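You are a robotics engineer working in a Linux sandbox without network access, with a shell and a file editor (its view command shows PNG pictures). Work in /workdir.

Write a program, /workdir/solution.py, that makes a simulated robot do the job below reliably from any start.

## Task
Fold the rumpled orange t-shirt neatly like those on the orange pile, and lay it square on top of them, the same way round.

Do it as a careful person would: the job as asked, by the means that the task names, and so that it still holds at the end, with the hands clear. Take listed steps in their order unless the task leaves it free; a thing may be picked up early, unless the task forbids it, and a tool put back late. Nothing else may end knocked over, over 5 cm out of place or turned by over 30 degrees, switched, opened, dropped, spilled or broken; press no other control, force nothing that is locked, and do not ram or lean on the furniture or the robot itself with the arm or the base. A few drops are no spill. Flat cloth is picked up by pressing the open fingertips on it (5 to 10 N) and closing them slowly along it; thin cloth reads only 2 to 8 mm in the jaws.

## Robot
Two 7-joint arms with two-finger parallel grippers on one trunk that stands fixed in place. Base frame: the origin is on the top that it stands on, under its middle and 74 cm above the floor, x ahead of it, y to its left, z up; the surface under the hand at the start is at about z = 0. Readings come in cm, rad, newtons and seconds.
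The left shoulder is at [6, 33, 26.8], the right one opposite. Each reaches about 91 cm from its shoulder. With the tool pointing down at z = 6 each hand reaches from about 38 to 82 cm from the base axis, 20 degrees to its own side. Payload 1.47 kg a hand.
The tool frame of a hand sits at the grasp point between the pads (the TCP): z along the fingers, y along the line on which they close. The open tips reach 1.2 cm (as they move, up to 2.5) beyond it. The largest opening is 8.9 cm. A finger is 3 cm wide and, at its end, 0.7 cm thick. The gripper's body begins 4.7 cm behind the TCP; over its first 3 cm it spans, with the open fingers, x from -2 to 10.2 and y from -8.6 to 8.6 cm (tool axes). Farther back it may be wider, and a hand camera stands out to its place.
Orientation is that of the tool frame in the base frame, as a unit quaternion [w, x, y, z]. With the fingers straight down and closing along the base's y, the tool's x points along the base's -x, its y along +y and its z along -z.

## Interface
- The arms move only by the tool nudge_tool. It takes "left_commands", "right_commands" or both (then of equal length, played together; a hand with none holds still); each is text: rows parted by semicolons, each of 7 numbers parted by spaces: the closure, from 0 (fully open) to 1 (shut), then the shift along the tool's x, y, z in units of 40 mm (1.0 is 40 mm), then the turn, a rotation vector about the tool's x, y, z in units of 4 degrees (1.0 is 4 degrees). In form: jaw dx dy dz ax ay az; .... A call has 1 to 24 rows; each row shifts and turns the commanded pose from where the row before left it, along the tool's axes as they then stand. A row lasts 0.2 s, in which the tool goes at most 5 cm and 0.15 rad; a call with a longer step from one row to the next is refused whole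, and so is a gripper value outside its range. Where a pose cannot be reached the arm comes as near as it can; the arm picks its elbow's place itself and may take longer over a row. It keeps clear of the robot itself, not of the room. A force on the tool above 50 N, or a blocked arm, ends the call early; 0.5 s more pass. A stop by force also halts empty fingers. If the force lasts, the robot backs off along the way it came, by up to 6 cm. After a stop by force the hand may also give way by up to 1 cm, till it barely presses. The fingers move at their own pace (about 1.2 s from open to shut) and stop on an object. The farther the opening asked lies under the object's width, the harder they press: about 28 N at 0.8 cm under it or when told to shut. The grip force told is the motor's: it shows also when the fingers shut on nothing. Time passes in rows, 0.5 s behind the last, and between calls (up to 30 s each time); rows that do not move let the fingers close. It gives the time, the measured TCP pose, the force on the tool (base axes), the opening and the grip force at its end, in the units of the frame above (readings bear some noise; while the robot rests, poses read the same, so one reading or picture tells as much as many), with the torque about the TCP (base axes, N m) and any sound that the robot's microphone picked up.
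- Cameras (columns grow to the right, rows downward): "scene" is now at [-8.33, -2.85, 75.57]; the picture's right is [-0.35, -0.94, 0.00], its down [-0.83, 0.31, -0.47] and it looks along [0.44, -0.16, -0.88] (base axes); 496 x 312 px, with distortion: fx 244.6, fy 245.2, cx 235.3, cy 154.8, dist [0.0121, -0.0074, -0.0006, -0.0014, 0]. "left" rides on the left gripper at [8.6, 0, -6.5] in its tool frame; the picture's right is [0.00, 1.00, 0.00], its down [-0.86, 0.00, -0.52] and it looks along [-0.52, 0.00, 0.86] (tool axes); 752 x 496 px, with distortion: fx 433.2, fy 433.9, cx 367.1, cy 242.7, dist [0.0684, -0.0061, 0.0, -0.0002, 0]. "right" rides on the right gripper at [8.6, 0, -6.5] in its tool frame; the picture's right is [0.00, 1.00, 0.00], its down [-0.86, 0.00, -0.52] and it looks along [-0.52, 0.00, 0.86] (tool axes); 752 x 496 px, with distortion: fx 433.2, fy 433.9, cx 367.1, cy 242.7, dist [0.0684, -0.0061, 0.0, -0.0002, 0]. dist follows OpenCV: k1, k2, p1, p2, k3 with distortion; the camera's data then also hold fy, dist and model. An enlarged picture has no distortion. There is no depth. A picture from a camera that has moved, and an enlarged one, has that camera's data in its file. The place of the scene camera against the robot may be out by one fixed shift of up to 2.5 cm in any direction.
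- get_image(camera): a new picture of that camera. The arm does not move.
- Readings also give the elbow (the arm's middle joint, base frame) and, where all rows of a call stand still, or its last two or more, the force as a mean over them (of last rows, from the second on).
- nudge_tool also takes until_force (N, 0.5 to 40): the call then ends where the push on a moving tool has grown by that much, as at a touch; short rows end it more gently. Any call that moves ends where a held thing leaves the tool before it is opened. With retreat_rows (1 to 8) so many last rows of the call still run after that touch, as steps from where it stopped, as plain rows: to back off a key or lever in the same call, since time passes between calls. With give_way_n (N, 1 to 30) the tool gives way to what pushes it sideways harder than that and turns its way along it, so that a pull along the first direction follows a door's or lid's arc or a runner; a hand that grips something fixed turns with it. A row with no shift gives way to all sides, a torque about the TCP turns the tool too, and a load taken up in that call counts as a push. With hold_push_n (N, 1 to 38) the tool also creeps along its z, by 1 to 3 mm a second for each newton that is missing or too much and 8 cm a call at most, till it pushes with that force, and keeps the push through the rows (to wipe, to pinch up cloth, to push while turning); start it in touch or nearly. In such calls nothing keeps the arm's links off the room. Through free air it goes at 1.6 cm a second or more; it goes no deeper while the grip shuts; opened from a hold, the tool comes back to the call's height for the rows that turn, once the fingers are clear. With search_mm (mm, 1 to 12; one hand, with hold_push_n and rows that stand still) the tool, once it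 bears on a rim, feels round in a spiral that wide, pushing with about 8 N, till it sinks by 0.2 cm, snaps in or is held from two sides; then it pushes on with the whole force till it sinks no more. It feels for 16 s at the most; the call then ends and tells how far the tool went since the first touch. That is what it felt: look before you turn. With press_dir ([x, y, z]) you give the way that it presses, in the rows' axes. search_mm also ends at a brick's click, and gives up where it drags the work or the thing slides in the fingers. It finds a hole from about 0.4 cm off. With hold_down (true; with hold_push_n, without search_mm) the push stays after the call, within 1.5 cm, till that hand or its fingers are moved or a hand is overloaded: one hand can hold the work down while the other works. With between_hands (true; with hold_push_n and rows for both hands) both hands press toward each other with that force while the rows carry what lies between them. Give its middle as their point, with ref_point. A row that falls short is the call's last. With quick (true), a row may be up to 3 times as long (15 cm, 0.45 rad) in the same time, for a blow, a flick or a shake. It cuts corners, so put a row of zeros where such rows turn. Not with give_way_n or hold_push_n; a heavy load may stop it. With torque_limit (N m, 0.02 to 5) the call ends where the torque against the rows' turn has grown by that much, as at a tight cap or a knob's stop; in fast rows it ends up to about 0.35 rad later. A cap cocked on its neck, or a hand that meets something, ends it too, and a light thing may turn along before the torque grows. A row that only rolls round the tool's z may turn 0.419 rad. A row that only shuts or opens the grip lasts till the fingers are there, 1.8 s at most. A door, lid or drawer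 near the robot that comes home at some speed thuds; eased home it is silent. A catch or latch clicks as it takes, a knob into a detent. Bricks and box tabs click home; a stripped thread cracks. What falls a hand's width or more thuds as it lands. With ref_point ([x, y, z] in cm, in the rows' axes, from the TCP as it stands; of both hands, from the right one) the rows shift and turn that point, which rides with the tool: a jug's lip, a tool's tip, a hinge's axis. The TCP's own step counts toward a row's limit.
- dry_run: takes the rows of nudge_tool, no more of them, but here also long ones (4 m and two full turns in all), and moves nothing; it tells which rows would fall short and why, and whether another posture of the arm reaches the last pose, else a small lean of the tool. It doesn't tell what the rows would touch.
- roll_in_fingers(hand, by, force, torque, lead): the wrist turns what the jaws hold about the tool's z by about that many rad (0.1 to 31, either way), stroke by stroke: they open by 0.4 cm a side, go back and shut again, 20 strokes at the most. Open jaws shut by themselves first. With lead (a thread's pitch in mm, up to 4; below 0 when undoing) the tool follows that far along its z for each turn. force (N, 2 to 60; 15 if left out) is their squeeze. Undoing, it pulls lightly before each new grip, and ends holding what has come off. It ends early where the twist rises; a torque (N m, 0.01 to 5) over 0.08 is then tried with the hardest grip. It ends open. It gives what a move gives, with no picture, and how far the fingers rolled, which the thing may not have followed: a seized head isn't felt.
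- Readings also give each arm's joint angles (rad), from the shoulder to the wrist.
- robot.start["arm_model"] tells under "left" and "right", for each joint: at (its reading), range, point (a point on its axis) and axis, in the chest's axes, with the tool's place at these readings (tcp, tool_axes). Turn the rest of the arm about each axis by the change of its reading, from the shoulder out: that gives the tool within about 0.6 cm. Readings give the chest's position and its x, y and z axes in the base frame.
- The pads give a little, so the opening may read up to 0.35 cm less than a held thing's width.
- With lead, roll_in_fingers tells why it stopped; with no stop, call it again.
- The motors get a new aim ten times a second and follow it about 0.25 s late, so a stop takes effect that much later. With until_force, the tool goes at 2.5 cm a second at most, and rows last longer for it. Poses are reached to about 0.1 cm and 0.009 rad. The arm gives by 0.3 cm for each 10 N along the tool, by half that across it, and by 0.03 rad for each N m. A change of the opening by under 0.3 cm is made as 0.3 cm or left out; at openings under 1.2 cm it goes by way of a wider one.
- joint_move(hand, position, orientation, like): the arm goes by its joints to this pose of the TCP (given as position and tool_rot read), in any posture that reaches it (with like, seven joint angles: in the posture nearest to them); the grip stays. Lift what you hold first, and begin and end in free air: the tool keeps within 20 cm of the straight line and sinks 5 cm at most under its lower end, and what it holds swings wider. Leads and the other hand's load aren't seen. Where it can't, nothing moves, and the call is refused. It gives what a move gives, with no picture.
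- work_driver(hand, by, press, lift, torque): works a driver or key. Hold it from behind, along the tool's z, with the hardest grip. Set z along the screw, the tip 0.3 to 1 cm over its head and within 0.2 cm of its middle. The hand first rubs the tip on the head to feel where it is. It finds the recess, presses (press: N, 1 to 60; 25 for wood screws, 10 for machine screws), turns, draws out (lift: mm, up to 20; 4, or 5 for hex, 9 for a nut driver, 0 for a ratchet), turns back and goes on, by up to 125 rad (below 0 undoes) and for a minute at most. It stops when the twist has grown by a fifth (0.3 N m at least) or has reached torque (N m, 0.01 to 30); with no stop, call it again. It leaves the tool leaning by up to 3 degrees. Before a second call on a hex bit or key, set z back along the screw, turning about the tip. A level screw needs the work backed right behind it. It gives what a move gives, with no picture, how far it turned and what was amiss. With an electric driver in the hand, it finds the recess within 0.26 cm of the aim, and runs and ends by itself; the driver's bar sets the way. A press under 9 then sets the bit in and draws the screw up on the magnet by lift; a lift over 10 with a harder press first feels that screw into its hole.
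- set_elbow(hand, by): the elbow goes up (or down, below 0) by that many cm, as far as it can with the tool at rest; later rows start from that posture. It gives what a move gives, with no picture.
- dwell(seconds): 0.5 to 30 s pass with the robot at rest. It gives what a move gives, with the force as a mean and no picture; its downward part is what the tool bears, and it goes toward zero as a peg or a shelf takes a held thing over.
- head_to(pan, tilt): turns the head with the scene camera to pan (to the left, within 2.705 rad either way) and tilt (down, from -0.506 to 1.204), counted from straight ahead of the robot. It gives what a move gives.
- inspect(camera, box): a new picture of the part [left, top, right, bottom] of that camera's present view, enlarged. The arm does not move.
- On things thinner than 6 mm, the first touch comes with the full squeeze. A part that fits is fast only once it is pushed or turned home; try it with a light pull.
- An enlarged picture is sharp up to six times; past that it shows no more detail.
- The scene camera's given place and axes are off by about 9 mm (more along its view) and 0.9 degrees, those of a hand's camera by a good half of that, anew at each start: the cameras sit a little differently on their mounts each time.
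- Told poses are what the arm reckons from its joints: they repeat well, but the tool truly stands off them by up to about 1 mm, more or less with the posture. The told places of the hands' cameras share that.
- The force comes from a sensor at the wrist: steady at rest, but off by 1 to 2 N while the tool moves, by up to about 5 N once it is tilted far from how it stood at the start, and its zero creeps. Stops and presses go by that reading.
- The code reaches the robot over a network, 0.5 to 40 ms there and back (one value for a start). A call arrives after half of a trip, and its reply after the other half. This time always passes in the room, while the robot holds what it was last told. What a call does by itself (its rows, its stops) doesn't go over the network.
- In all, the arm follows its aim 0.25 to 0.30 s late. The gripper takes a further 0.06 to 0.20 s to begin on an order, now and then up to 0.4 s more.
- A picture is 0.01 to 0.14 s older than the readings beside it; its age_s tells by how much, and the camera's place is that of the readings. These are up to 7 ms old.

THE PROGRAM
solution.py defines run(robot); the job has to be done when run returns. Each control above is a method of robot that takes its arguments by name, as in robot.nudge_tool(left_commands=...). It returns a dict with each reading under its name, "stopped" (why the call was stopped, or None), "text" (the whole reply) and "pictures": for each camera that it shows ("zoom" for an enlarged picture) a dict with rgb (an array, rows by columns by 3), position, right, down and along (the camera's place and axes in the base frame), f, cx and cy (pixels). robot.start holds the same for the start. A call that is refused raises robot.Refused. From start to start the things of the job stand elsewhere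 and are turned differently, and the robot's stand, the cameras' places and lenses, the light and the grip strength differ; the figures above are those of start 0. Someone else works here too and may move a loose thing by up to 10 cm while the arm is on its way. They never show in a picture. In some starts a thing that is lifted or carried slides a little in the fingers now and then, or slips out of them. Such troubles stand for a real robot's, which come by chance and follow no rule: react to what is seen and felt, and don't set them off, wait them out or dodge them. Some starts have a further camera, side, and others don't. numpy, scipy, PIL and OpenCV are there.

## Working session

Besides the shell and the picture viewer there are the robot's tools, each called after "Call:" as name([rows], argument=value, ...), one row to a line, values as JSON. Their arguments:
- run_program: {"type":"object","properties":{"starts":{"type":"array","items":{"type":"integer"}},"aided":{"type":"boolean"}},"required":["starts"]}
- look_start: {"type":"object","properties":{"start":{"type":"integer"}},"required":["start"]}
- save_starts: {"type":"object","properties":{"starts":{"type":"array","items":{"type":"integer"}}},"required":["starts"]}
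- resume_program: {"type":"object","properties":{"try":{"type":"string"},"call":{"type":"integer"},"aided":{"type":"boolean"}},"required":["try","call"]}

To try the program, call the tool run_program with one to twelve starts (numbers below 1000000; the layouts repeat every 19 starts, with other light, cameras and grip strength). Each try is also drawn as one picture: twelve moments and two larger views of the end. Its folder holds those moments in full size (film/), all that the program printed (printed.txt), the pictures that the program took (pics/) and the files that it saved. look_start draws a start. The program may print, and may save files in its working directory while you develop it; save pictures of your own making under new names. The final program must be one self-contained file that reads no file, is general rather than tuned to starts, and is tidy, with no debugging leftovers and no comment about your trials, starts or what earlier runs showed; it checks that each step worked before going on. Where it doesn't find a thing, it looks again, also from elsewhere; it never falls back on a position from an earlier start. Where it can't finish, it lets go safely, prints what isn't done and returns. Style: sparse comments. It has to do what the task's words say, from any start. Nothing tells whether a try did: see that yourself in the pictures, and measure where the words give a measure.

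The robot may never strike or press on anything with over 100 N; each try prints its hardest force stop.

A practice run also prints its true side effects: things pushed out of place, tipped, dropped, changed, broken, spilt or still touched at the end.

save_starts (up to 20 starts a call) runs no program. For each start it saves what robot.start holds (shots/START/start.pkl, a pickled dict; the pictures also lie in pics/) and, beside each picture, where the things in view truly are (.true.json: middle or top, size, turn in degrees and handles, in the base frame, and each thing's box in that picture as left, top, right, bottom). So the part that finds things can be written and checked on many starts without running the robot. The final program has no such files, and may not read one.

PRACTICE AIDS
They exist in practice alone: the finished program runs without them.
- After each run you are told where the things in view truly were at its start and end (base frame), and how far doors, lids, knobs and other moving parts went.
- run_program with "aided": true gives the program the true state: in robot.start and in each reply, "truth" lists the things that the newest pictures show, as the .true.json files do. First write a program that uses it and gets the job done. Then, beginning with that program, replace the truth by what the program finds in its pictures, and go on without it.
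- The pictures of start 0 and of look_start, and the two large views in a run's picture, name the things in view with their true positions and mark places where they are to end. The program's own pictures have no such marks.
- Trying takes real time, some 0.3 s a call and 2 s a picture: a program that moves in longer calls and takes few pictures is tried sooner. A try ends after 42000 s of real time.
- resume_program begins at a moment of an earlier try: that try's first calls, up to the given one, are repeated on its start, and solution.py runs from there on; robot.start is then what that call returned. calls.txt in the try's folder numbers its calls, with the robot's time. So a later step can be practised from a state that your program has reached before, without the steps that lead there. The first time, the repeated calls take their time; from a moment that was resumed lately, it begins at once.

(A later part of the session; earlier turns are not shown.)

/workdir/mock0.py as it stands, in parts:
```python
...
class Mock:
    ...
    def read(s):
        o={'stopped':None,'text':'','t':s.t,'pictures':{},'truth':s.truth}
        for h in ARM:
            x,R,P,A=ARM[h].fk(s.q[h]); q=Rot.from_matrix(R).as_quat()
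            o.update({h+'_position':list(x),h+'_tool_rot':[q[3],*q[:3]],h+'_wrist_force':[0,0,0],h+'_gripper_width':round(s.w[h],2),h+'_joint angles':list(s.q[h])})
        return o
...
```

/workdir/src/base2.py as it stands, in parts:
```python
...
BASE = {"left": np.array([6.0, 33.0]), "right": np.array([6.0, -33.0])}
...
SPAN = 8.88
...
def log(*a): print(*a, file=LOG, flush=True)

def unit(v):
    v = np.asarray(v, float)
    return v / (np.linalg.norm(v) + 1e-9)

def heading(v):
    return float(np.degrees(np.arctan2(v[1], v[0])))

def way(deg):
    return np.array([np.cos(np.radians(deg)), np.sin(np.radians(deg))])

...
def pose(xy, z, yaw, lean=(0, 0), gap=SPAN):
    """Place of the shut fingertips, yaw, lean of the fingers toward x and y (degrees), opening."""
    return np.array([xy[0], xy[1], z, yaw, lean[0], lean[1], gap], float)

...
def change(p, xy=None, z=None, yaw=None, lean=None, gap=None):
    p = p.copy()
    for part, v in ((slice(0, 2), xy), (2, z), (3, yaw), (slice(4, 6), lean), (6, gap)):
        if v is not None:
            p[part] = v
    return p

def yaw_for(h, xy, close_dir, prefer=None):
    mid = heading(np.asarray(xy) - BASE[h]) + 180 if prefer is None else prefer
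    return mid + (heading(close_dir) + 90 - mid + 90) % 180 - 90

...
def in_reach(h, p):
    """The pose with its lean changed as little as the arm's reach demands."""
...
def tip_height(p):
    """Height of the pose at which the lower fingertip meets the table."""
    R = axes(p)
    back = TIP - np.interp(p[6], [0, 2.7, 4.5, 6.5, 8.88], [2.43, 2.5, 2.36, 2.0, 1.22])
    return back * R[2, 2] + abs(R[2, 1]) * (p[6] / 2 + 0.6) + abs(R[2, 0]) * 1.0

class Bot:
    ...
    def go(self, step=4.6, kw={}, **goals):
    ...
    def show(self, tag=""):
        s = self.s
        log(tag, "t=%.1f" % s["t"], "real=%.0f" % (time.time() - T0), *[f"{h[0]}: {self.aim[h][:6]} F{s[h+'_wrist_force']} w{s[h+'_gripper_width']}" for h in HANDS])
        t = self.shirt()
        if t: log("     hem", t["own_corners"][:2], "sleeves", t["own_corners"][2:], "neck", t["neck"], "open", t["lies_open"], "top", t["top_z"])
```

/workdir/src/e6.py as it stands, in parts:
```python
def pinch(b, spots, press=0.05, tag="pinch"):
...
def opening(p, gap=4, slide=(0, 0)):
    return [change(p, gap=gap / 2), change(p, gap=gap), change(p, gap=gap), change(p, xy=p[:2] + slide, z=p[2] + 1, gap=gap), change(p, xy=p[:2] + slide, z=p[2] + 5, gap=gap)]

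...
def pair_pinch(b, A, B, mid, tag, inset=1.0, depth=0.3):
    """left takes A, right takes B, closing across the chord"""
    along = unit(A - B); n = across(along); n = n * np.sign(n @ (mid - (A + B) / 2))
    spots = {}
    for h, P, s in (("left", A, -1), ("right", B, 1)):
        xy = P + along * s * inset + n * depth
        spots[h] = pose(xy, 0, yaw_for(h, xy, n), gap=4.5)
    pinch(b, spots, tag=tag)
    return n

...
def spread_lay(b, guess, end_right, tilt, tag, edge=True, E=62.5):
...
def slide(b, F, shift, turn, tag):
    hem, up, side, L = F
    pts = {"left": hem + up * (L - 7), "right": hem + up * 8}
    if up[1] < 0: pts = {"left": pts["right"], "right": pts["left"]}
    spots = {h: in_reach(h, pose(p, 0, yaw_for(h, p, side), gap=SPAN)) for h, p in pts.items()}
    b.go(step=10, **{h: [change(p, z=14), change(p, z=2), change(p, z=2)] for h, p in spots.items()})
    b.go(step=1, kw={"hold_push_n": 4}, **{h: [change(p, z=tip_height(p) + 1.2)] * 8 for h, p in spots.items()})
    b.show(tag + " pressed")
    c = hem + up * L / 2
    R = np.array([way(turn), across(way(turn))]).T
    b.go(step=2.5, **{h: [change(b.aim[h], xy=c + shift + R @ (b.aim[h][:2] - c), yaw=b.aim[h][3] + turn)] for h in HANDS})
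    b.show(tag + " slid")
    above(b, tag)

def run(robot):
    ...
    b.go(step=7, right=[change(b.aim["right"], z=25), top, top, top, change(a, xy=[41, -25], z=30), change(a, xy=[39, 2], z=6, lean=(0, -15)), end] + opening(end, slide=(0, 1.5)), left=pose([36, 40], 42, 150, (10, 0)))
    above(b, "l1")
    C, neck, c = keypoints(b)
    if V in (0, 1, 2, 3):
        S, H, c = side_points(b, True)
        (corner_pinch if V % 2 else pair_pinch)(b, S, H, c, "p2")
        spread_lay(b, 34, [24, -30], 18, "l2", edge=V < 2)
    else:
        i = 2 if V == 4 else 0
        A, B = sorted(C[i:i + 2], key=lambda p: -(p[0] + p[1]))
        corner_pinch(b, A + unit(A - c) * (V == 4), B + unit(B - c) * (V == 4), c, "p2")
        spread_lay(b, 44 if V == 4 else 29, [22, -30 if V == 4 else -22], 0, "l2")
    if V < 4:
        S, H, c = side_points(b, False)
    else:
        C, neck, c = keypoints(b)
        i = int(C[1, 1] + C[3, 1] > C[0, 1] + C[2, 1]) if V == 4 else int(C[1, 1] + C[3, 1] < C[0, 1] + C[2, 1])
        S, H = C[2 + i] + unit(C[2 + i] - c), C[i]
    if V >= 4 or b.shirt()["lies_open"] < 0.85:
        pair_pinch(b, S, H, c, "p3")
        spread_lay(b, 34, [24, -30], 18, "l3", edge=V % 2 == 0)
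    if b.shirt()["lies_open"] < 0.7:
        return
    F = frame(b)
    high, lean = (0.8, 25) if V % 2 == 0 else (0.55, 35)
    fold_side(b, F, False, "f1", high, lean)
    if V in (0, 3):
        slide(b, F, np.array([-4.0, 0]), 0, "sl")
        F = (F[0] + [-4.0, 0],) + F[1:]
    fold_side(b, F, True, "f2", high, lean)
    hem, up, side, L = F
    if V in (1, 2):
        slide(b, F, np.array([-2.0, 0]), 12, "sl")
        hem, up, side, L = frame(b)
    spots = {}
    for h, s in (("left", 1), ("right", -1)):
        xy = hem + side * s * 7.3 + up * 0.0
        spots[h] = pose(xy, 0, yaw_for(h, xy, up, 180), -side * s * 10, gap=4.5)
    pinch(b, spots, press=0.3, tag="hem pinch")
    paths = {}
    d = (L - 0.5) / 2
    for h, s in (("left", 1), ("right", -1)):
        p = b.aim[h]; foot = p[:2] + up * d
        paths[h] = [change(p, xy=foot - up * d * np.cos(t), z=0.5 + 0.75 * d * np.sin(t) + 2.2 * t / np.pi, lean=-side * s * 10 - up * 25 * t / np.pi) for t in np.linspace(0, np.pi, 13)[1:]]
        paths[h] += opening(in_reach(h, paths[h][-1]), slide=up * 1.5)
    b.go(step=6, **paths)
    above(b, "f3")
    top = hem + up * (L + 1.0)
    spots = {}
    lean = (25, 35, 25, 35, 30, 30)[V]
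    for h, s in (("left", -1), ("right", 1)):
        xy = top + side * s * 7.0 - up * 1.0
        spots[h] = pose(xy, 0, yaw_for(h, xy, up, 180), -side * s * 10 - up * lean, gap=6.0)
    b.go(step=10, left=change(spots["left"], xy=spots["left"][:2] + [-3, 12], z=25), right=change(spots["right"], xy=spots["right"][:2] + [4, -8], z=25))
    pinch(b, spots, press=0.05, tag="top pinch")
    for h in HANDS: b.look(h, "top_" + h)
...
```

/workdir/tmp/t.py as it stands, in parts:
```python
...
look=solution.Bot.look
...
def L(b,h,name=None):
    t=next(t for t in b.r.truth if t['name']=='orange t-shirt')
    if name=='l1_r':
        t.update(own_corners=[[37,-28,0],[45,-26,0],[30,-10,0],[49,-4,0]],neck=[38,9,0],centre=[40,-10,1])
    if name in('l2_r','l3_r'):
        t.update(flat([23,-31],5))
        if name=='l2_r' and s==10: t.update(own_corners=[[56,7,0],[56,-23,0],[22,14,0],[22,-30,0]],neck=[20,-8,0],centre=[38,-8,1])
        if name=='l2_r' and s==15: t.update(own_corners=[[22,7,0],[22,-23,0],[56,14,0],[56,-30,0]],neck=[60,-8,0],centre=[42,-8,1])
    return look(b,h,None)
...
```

```bash
cd /workdir; python - <<'E'
s=open('src/e6.py').read()
s=s.replace("spots[h] = pose(xy, 0, yaw_for(h, xy, n), gap=4.5)","spots[h] = pose(xy, 0, yaw_for(h, xy, n, heading(xy - BASE[h]) + (180 if h == 'left' else 140)), gap=4.5)")
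s=s.replace("pose(p, 0, yaw_for(h, p, side), gap=SPAN)","pose(p, 0, yaw_for(h, p, side, 110), gap=SPAN)")
s=s.replace("yaw_for(h, xy, up, 180), -side * s * 10, gap=4.5)","yaw_for(h, xy, up, 180) + s * 20, -side * s * 12, gap=4.5)").replace("lean=-side * s * 10 - up * 25","lean=-side * s * 12 - up * 25")
i=s.index("    top = hem + up * (L + 1.0)")
s=s[:i]+'''    top, fold = hem + up * (L + 0.5), hem + up * (L / 2 - 1.5)
    n = way(pile["yaw"] - 90); ctr = np.array(pile["centre"][:2])
    rot = (heading(-n) - heading(up) + 180) % 360 - 180
    by_collar = V in (2, 3)
    holds = {"left": -7.0, "right": 7.0} if V in (2, 4) else {"left": 0.0}
    lean, gap = ((30, 7), (48, 6), (25, 6), (35, 6), (25, 6), (10, 6))[V]
    inward, edge, lay = (-up, top, -n) if by_collar else (up, fold, n)
    spots = {}
    for h, s in holds.items():
        xy = edge + side * s + inward * (2.5 if V == 1 else 1.3)
        spots[h] = pose(xy, 0, yaw_for(h, xy, up, 180) + s * 2, -side * s * 1.7 + inward * lean, gap=gap)
    goals = {h: change(p, xy=p[:2] + ([-3, 10] if h == "left" else [4, -8]), z=25) for h, p in spots.items()}
    goals.setdefault("right", pose([35, -45], 35, 180))
    b.go(step=10, **goals)
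    if V == 1:
        p = spots["left"]; z = tip_height(p) + 0.05
        back = change(p, xy=p[:2] - inward * 3.5)
        b.go(step=10, left=[change(back, z=12), change(back, z=6), change(back, z=6)])
        b.go(step=1.5, left=[change(back, z=z), change(p, z=z)] + [change(p, gap=g, z=tip_height(change(p, gap=g)) + 0.05) for g in (4.8, 3.6, 2.4, 1.2, 0, 0)])
        b.show("scooped")
    else:
        pinch(b, spots, press=0.05, tag="top pinch")
    for h in holds: b.look(h, "top_" + h)
    def turned(v, a): return way(heading(v) + a)
    def at(h, u, z, lean):
        s2 = turned(side, rot)
        return pose(ctr + lay * u + s2 * holds[h], z, spots[h][3] + rot, -lay * lean - s2 * holds[h] * 1.7, 0)
    def half(h):
        s2 = turned(side, rot / 2)
        return pose((edge + inward * 9 + ctr - lay * 11) / 2 + [5, 0] + s2 * holds[h], 32, spots[h][3] + rot / 2, -s2 * holds[h] * 1.7, 0)
    b.go(step=6, **{h: [change(b.aim[h], xy=b.aim[h][:2] + inward * 7, z=15, lean=-side * s * 1.7), change(b.aim[h], xy=b.aim[h][:2] + inward * 12, z=30, lean=-side * s * 1.7), half(h), at(h, -12, 31, -12), at(h, -12, 31, -12)] for h, s in holds.items()})
    b.show("carried")
    for h in holds: b.look(h, "car_" + h)
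    last = 0 if by_collar else min(lean, 30)
    b.go(step=4, **{h: [at(h, -11, 26, -12), at(h, -2, 18, 0), at(h, 7, 10, last), at(h, 10, 7.3 + last / 30, last)] + opening(in_reach(h, at(h, 10, 7.3 + last / 30, last)), gap=5, slide=lay * 2.5) for h in holds})
    b.show("laid")
    g = pose(ctr + [8, 0], 30, 180, (25, 0))
    b.go(step=10, right=[change(b.aim["right"], z=max(20, b.aim["right"][2])), pose([40, -15], 35, 180)], left=change(b.aim["left"], z=20))
    b.go(step=10, left=[g, g])
    b.look("left", "end_l"); b.show("end"); log(b.s.get("truth"))
'''
open('src/e6.py','w').write(s)
E
cat src/base2.py src/e6.py > solution.py
cd tmp; python t.py 2>&1 | sed 's/F\[0, 0, 0\]//g' | grep -v "^\[{" | cut -c1-170 | grep -A1 -E "variant|ARMS near (-|0|1)|jump|SHORT|short|table|Error|line" | grep -v "^--" | head -150
```

```text
variant 0
pinch t=6.7 real=0 l: [ 40.   28.   40.  150.    9.9 -10. ]  w8.88 r: [ 30.   -8.8   0.1 175.    0.    0. ]  w0.0
   ARMS near 1.5832300089477043
   ARMS near 1.6029091656832888
hem pinch t=78.4 real=1 l: [ 41.5 -29.    0.5 205.   -7.8  -8.2]  w0.0 r: [ 27.  -30.3   0.4 165.   -3.9  -1. ]  w0.0
   ARMS near 1.617172608617488
f3 t=84.4 real=1 l: [ 44.  20.  44. 150.  14. -14.]  w8.88 r: [ 46.  -18.   48.  180.   17.9  -0. ]  w8.88
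variant 1
pinch t=6.7 real=1 l: [ 40.   28.1  39.9 150.1   9.9  -9.9]  w8.88 r: [ 34.8 -17.3   0.1 187.5   0.    0. ]  w0.0
variant 2
pinch t=6.7 real=3 l: [ 40.   28.   40.  149.9  10.  -10.1]  w8.88 r: [ 41.2 -17.3   0.1 178.5  -0.    0. ]  w0.0
   jump right 12 [-0.5  0.2  0.6  0.   0.4 -0.3 -0.2]
f2 t=63.8 real=4 l: [ 44.  20.  44. 150.  14. -14.]  w8.88 r: [ 46.  -18.   48.  180.   17.9  -0. ]  w8.88
   jump left 0 [-0.9 -0.1  0.8  0.1 -0.3  0.2  0.3]
top pinch t=87.1 real=4 l: [ 27.9   7.8   0.5 171.   10.4 -19.7]  w0.0 r: [ 41.9   9.    0.6 199.   -9.7 -25.9]  w0.0
   jump left 0 [ 1.8 -0.  -1.8  0.1  0.5 -0.5 -0.6]
   ARMS near -7.543071768229707
carried t=90.6 real=4 l: [ 53.3  25.3  31.  254.  -11.7  12.3]  w0.0 r: [ 53.8  39.3  31.  282.   23.6  42.9]  w0.0
   ARMS near -8.617536182176615
laid t=94.7 real=4 l: [ 28.9  26.1  12.3 254.    0.4  11.9]  w5.0 r: [ 29.4  40.1  12.3 282.    8.9  14.5]  w5.0
   ARMS near -8.196486836858831
end t=98.5 real=4 l: [ 49.6  32.7  30.  180.   25.    0. ]  w8.88 r: [ 40. -15.  35. 180.   0.  -0.]  w8.88
variant 3
pinch t=6.7 real=4 l: [ 40.   28.1  40.  150.1   9.9  -9.9]  w8.88 r: [ 38.6 -16.3   0.1 204.1  -0.   -0. ]  w0.0
   ARMS near 1.5825372366161892
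   ARMS near 1.6027886202478419
hem pinch t=76.8 real=5 l: [ 41.5 -29.    0.5 205.   -7.8  -8.2]  w0.0 r: [ 27.  -30.3   0.4 165.   -3.9  -1. ]  w0.0
   ARMS near 1.6171613632582575
f3 t=82.8 real=5 l: [ 44.  20.  44. 150.  14. -14.]  w8.88 r: [ 46.  -18.   48.  180.   17.9  -0. ]  w8.88
   jump left 0 [-0.   0.2 -0.1 -0.   0.8  0.1 -1. ]
   jump left 1 [ 0.2  0.1 -0.2  0.2  0.6 -0.3 -0.7]
carried t=91.6 real=5 l: [ 48.5  42.1  31.  286.  -11.6  -3.3]  w0.0 r: [ 35. -45.  35. 180.  -0.  -0.]  w8.88
variant 4
pinch t=6.7 real=6 l: [ 40.   28.   40.  150.1   9.8  -9.9]  w8.88 r: [ 30.2  -8.    0.1 165.8  -0.   -0. ]  w0.0
   jump right 12 [-0.5  0.2  0.6  0.   0.4 -0.3 -0.2]
f2 t=64.4 real=6 l: [ 44.  20.  44. 150.  14. -14.]  w8.88 r: [ 46.  -18.   48.  180.   17.9  -0. ]  w8.88
   ARMS near 0.6482890798892695
   ARMS near 1.5682887239497783
top pinch t=79.9 real=7 l: [ 29.6 -11.1   0.4 171.    9.7  25.9]  w0.0 r: [ 43.5  -9.8   0.4 199.  -14.1  23.8]  w0.0
   ARMS near -9.45297935429325
carried t=83.6 real=7 l: [ 20.6  20.2  31.  277.    5.2  16.9]  w0.0 r: [ 15.6  33.2  31.  305.   17.7   8.8]  w0.0
   ARMS near -7.502590055963276
laid t=87.5 real=7 l: [ 43.5  28.9  13.1 277.  -27.7   2.2]  w5.0 r: [ 38.5  42.   13.1 305.    1.1  29.2]  w5.0
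   ARMS near -1.2221242285613387
end t=91.9 real=7 l: [ 37.3  31.   30.  180.   17.1   0.5]  w8.88 r: [ 40. -15.  35. 180.   0.  -0.]  w8.88
variant 5
pinch t=6.7 real=7 l: [ 40.   28.   40.  150.1  10.   -9.9]  w8.88 r: [ 36.1  -7.6   0.1 188.   -0.   -0. ]  w0.0
   ARMS near -4.200814509621612
   ARMS near -4.306729075867056
p2 t=19.6 real=7 l: [ 44.9 -25.7   0.1 197.4   0.7  -1. ]  w0.0 r: [ 37.  -27.7   0.1 170.5  -0.   -0. ]  w0.0
   ARMS near -4.006390319578407
l2 up t=22.1 real=7 l: [42.  -0.5 46.  90.   2.7 -2.6]  w0.0 r: [ 42.  -23.5  46.   90.    0.   -0. ]  w0.0
   jump right 5 [ 0.6  0.  -0.7 -0.1 -0.2  0.2  0.1]
f2 t=64.8 real=8 l: [ 44.  20.  44. 150.  14. -14.]  w8.88 r: [ 46.  -18.   48.  180.   17.9  -0. ]  w8.88
```

```bash
cd /workdir; python - <<'E'
s=open('src/e6.py').read()
s=s.replace("rot = (heading(-n) - heading(up) + 180) % 360 - 180","rot = (heading(n) - heading(up) + 180) % 360 - 180")
s=s.replace('''        i = 2 if V == 4 else 0
''','''        i = 2
''').replace("A + unit(A - c) * (V == 4), B + unit(B - c) * (V == 4)","A + unit(A - c), B + unit(B - c)").replace('spread_lay(b, 44 if V == 4 else 29, [22, -30 if V == 4 else -22], 0, "l2")','spread_lay(b, 44, [24, -30], 0, "l2", edge=V == 4)')
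s=s.replace("i = int(C[1, 1] + C[3, 1] > C[0, 1] + C[2, 1]) if V == 4 else int(C[1, 1] + C[3, 1] < C[0, 1] + C[2, 1])","i = int(C[1, 1] + C[3, 1] > C[0, 1] + C[2, 1])")
s=s.replace('''        pair_pinch(b, S, H, c, "p3")
''','''        if V >= 4:
            pinch(b, {"left": pose(S, 0, yaw_for("left", S, [0, 1], 150), gap=4.5), "right": pose(H, 0, yaw_for("right", H, [0, 1], 190), gap=4.5)}, tag="p3")
        else:
            pair_pinch(b, S, H, c, "p3")
''')
open('src/e6.py','w').write(s)
s=open('tmp/t.py').read()
s=s.replace("s==10:","s in (10,15):").replace("s==15: t.update","s==99: t.update")
open('tmp/t.py','w').write(s)
E
cat src/base2.py src/e6.py > solution.py
cd tmp; python t.py 2>&1 | sed 's/F\[0, 0, 0\]//g' | grep -v "^\[{" | cut -c1-170 | grep -A1 -E "variant|ARMS near (-|0|1)|jump|SHORT|short|table|Error|line" | grep -v "^--" | head -150
```

```text
variant 0
pinch t=6.7 real=0 l: [ 40.   28.   40.  150.    9.9 -10. ]  w8.88 r: [ 30.   -8.8   0.1 175.    0.    0. ]  w0.0
   ARMS near 1.5832300089477043
   ARMS near 1.6029091656832888
hem pinch t=78.4 real=1 l: [ 41.5 -29.    0.5 205.   -7.8  -8.2]  w0.0 r: [ 27.  -30.3   0.4 165.   -3.9  -1. ]  w0.0
   ARMS near 1.617172608617488
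f3 t=84.4 real=1 l: [ 44.  20.  44. 150.  14. -14.]  w8.88 r: [ 46.  -18.   48.  180.   17.9  -0. ]  w8.88
variant 1
pinch t=6.7 real=1 l: [ 40.   28.1  39.9 150.1   9.9  -9.9]  w8.88 r: [ 34.8 -17.3   0.1 187.5   0.    0. ]  w0.0
variant 2
pinch t=6.7 real=3 l: [ 40.   28.   40.  149.9  10.  -10.1]  w8.88 r: [ 41.2 -17.3   0.1 178.5  -0.    0. ]  w0.0
   jump right 12 [-0.5  0.2  0.6  0.   0.4 -0.3 -0.2]
f2 t=63.8 real=4 l: [ 44.  20.  44. 150.  14. -14.]  w8.88 r: [ 46.  -18.   48.  180.   17.9  -0. ]  w8.88
   jump left 0 [-0.9 -0.1  0.8  0.1 -0.3  0.2  0.3]
top pinch t=87.1 real=4 l: [ 27.9   7.8   0.5 171.   10.4 -19.7]  w0.0 r: [ 41.9   9.    0.6 199.   -9.7 -25.9]  w0.0
   jump left 0 [ 1.8 -0.  -1.8  0.1  0.5 -0.5 -0.6]
   ARMS near 1.3650523887584933
carried t=91.0 real=4 l: [ 53.8  39.3  31.   74.  -12.4 -11.5]  w0.0 r: [ 53.3  25.3  31.  102.    2.8  30. ]  w0.0
variant 3
pinch t=6.7 real=4 l: [ 40.   28.1  40.  150.1   9.9  -9.9]  w8.88 r: [ 38.6 -16.3   0.1 204.1  -0.   -0. ]  w0.0
   ARMS near 1.5825372366161892
   ARMS near 1.6027886202478419
hem pinch t=76.8 real=5 l: [ 41.5 -29.    0.5 205.   -7.8  -8.2]  w0.0 r: [ 27.  -30.3   0.4 165.   -3.9  -1. ]  w0.0
   ARMS near 1.6171613632582575
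f3 t=82.8 real=5 l: [ 44.  20.  44. 150.  14. -14.]  w8.88 r: [ 46.  -18.   48.  180.   17.9  -0. ]  w8.88
   jump left 0 [-0.   0.2 -0.1 -0.   0.8  0.1 -1. ]
   jump left 1 [ 0.2  0.1 -0.2  0.2  0.6 -0.3 -0.7]
carried t=91.6 real=5 l: [ 48.5  42.1  31.  106.  -11.6  -3.3]  w0.0 r: [ 35. -45.  35. 180.  -0.  -0.]  w8.88
variant 4
pinch t=6.7 real=5 l: [ 40.   28.   40.  150.1   9.8  -9.9]  w8.88 r: [ 30.2  -8.    0.1 165.8  -0.   -0. ]  w0.0
   ARMS near 0.6046074355932509
   ARMS near 2.0559739124750545
   ARMS near -0.8955920812582256
carried t=84.0 real=7 l: [ 15.6  33.2  31.   97.  -25.8  -7.8]  w0.0 r: [ 20.6  20.2  31.  125.    7.   15.5]  w0.0
variant 5
pinch t=6.7 real=7 l: [ 40.   28.   40.  150.1  10.   -9.9]  w8.88 r: [ 36.1  -7.6   0.1 188.   -0.   -0. ]  w0.0
```

Call:
run_program(starts=[4,5,6,8,10,15], aided=true)

```text
start 4: the program ran to its end; ended at 61 s after 30 calls; force stops 0; side effects: none; picture: runs/008_start4/film.png
truly, at the start (base frame, cm): orange t-shirt middle [31.0, 2.2, 2.6], its own corners (two of the hem, then the upper outer ends) [[29.3, 3.0, 0.1], [32.2, -3.1, 0.1], [34.0, -6.9, 0.5], [25.1, 10.1, 0.1]], the middle of its top edge [30.0, -9.3, 0.1], 24% lying open; folded orange t-shirt middle [33.6, 31.8, 5.2], turned 103.0 degrees; folded orange t-shirt middle [33.0, 32.0, 3.1], turned 104.0 degrees; folded orange t-shirt middle [32.6, 31.1, 1.0], turned 102.0 degrees
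truly, at the end (base frame, cm): orange t-shirt middle [22.2, -13.1, 1.3], its own corners (two of the hem, then the upper outer ends) [[23.6, -30.8, 1.9], [26.7, -30.1, 1.0], [17.0, -5.8, 1.6], [36.2, -11.0, 0.8]], the middle of its top edge [17.6, 1.7, 0.2], 41% lying open; folded orange t-shirt middle [33.6, 31.8, 5.2], turned 103.0 degrees

start 5: the program ran to its end; ended at 71 s after 30 calls; force stops 0; side effects: none; picture: runs/008_start5/film.png
truly, at the start (base frame, cm): orange t-shirt middle [33.4, -6.4, 2.6], its own corners (two of the hem, then the upper outer ends) [[31.5, -6.0, 0.1], [35.7, -11.2, 0.1], [38.3, -14.5, 0.5], [25.9, 0.0, 0.1]], the middle of its top edge [34.9, -17.8, 0.1], 24% lying open; folded orange t-shirt middle [29.8, 32.1, 5.2], turned 87.0 degrees; folded orange t-shirt middle [28.9, 32.6, 1.0], turned 86.0 degrees
truly, at the end (base frame, cm): orange t-shirt middle [26.1, -10.7, 0.7], its own corners (two of the hem, then the upper outer ends) [[24.5, -33.1, 2.8], [31.8, -14.8, 1.3], [9.2, 9.8, 0.5], [46.9, -15.7, 0.1]], the middle of its top edge [33.2, 6.1, 0.9], 66% lying open; folded orange t-shirt middle [29.8, 32.1, 5.2], turned 87.0 degrees

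start 6: the program ran to its end; ended at 76 s after 30 calls; force stops 0; side effects: none; picture: runs/008_start6/film.png
truly, at the start (base frame, cm): orange t-shirt middle [41.5, -6.3, 2.6], its own corners (two of the hem, then the upper outer ends) [[39.8, -5.6, 0.1], [43.0, -11.4, 0.1], [45.1, -15.1, 0.5], [35.1, 1.3, 0.1]], the middle of its top edge [41.2, -17.8, 0.1], 24% lying open; folded orange t-shirt middle [41.6, 32.7, 5.2], turned 88.0 degrees; green plug middle [52.1, -48.7, 0.5], turned 0.0 degrees; blue plug middle [43.6, -50.9, 0.5], turned 0.0 degrees; grey plug middle [35.0, -49.9, 0.6], turned 0.0 degrees; folded orange t-shirt middle [41.3, 33.5, 3.1], turned 89.0 degrees; folded orange t-shirt middle [40.7, 33.2, 1.0], turned 86.0 degrees
truly, at the end (base frame, cm): orange t-shirt middle [19.2, 11.3, 2.3], its own corners (two of the hem, then the upper outer ends) [[26.0, 3.6, 0.6], [27.8, 11.2, 4.3], [11.9, 9.6, 1.1], [24.7, 8.0, 0.1]], the middle of its top edge [23.9, 21.8, 0.2], 23% lying open; folded orange t-shirt middle [41.6, 32.7, 5.2], turned 88.0 degrees

start 8: the program ran to its end; ended at 56 s after 30 calls; force stops 1, the hardest at 61 N; side effects: none; picture: runs/008_start8/film.png
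truly, at the start (base frame, cm): orange t-shirt middle [34.1, -6.3, 2.6], its own corners (two of the hem, then the upper outer ends) [[32.2, -6.5, 0.1], [37.7, -10.3, 0.1], [41.1, -12.7, 0.5], [25.0, -2.3, 0.1]], the middle of its top edge [38.8, -16.8, 0.1], 24% lying open; folded orange t-shirt middle [37.0, 38.8, 5.2], turned 106.0 degrees; folded orange t-shirt middle [36.4, 39.2, 3.1], turned 107.0 degrees; folded orange t-shirt middle [36.0, 38.2, 1.0], turned 104.0 degrees
truly, at the end (base frame, cm): orange t-shirt middle [22.1, -5.2, 2.4], its own corners (two of the hem, then the upper outer ends) [[24.4, 6.5, 1.4], [32.6, -12.4, 0.2], [23.2, -11.3, 0.1], [15.1, -13.4, 2.8]], the middle of its top edge [16.2, -1.6, 0.8], 27% lying open

start 10: the program ran to its end; ended at 63 s after 30 calls; force stops 0; side effects: none; picture: runs/008_start10/film.png
truly, at the start (base frame, cm): orange t-shirt middle [32.9, 2.6, 2.6], its own corners (two of the hem, then the upper outer ends) [[31.3, 3.7, 0.1], [33.2, -2.7, 0.1], [34.5, -6.7, 0.5], [28.3, 11.4, 0.1]], the middle of its top edge [30.1, -8.5, 0.1], 24% lying open; folded orange t-shirt middle [29.3, 31.0, 5.2], turned 111.0 degrees; folded orange t-shirt middle [28.7, 31.7, 3.1], turned 112.0 degrees; folded orange t-shirt middle [28.4, 30.8, 1.0], turned 110.0 degrees; grey plug middle [35.0, -49.9, 0.6], turned 0.0 degrees; blue plug middle [43.6, -50.9, 0.5], turned 0.0 degrees; green plug middle [52.1, -48.7, 0.5], turned 0.0 degrees
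truly, at the end (base frame, cm): orange t-shirt middle [21.6, 1.5, 0.6], its own corners (two of the hem, then the upper outer ends) [[20.5, -27.0, 0.9], [31.6, 0.3, 1.5], [5.7, 17.6, 2.0], [43.2, -4.6, 0.3]], the middle of its top edge [28.3, 17.0, 0.2], 64% lying open

start 15: the program ran to its end; ended at 67 s after 30 calls; force stops 0; side effects: none; picture: runs/008_start15/film.png
truly, at the start (base frame, cm): orange t-shirt middle [34.6, 3.3, 2.6], its own corners (two of the hem, then the upper outer ends) [[32.7, 3.7, 0.1], [36.9, -1.5, 0.1], [39.5, -4.8, 0.5], [27.0, 9.7, 0.1]], the middle of its top edge [36.2, -8.1, 0.1], 24% lying open; folded orange t-shirt middle [35.8, 34.4, 5.2], turned 94.0 degrees; folded orange t-shirt middle [35.2, 34.7, 3.1], turned 95.0 degrees; folded orange t-shirt middle [34.6, 34.2, 1.0], turned 92.0 degrees; green plug middle [52.1, -48.7, 0.5], turned 0.0 degrees
truly, at the end (base frame, cm): orange t-shirt middle [32.8, -1.1, 1.8], its own corners (two of the hem, then the upper outer ends) [[37.0, -22.8, 0.4], [34.1, -7.5, 2.5], [27.9, 6.4, 2.3], [44.6, -6.0, 0.1]], the middle of its top edge [39.2, 1.8, 3.1], 31% lying open; folded orange t-shirt middle [35.8, 34.4, 5.2], turned 94.0 degrees
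```

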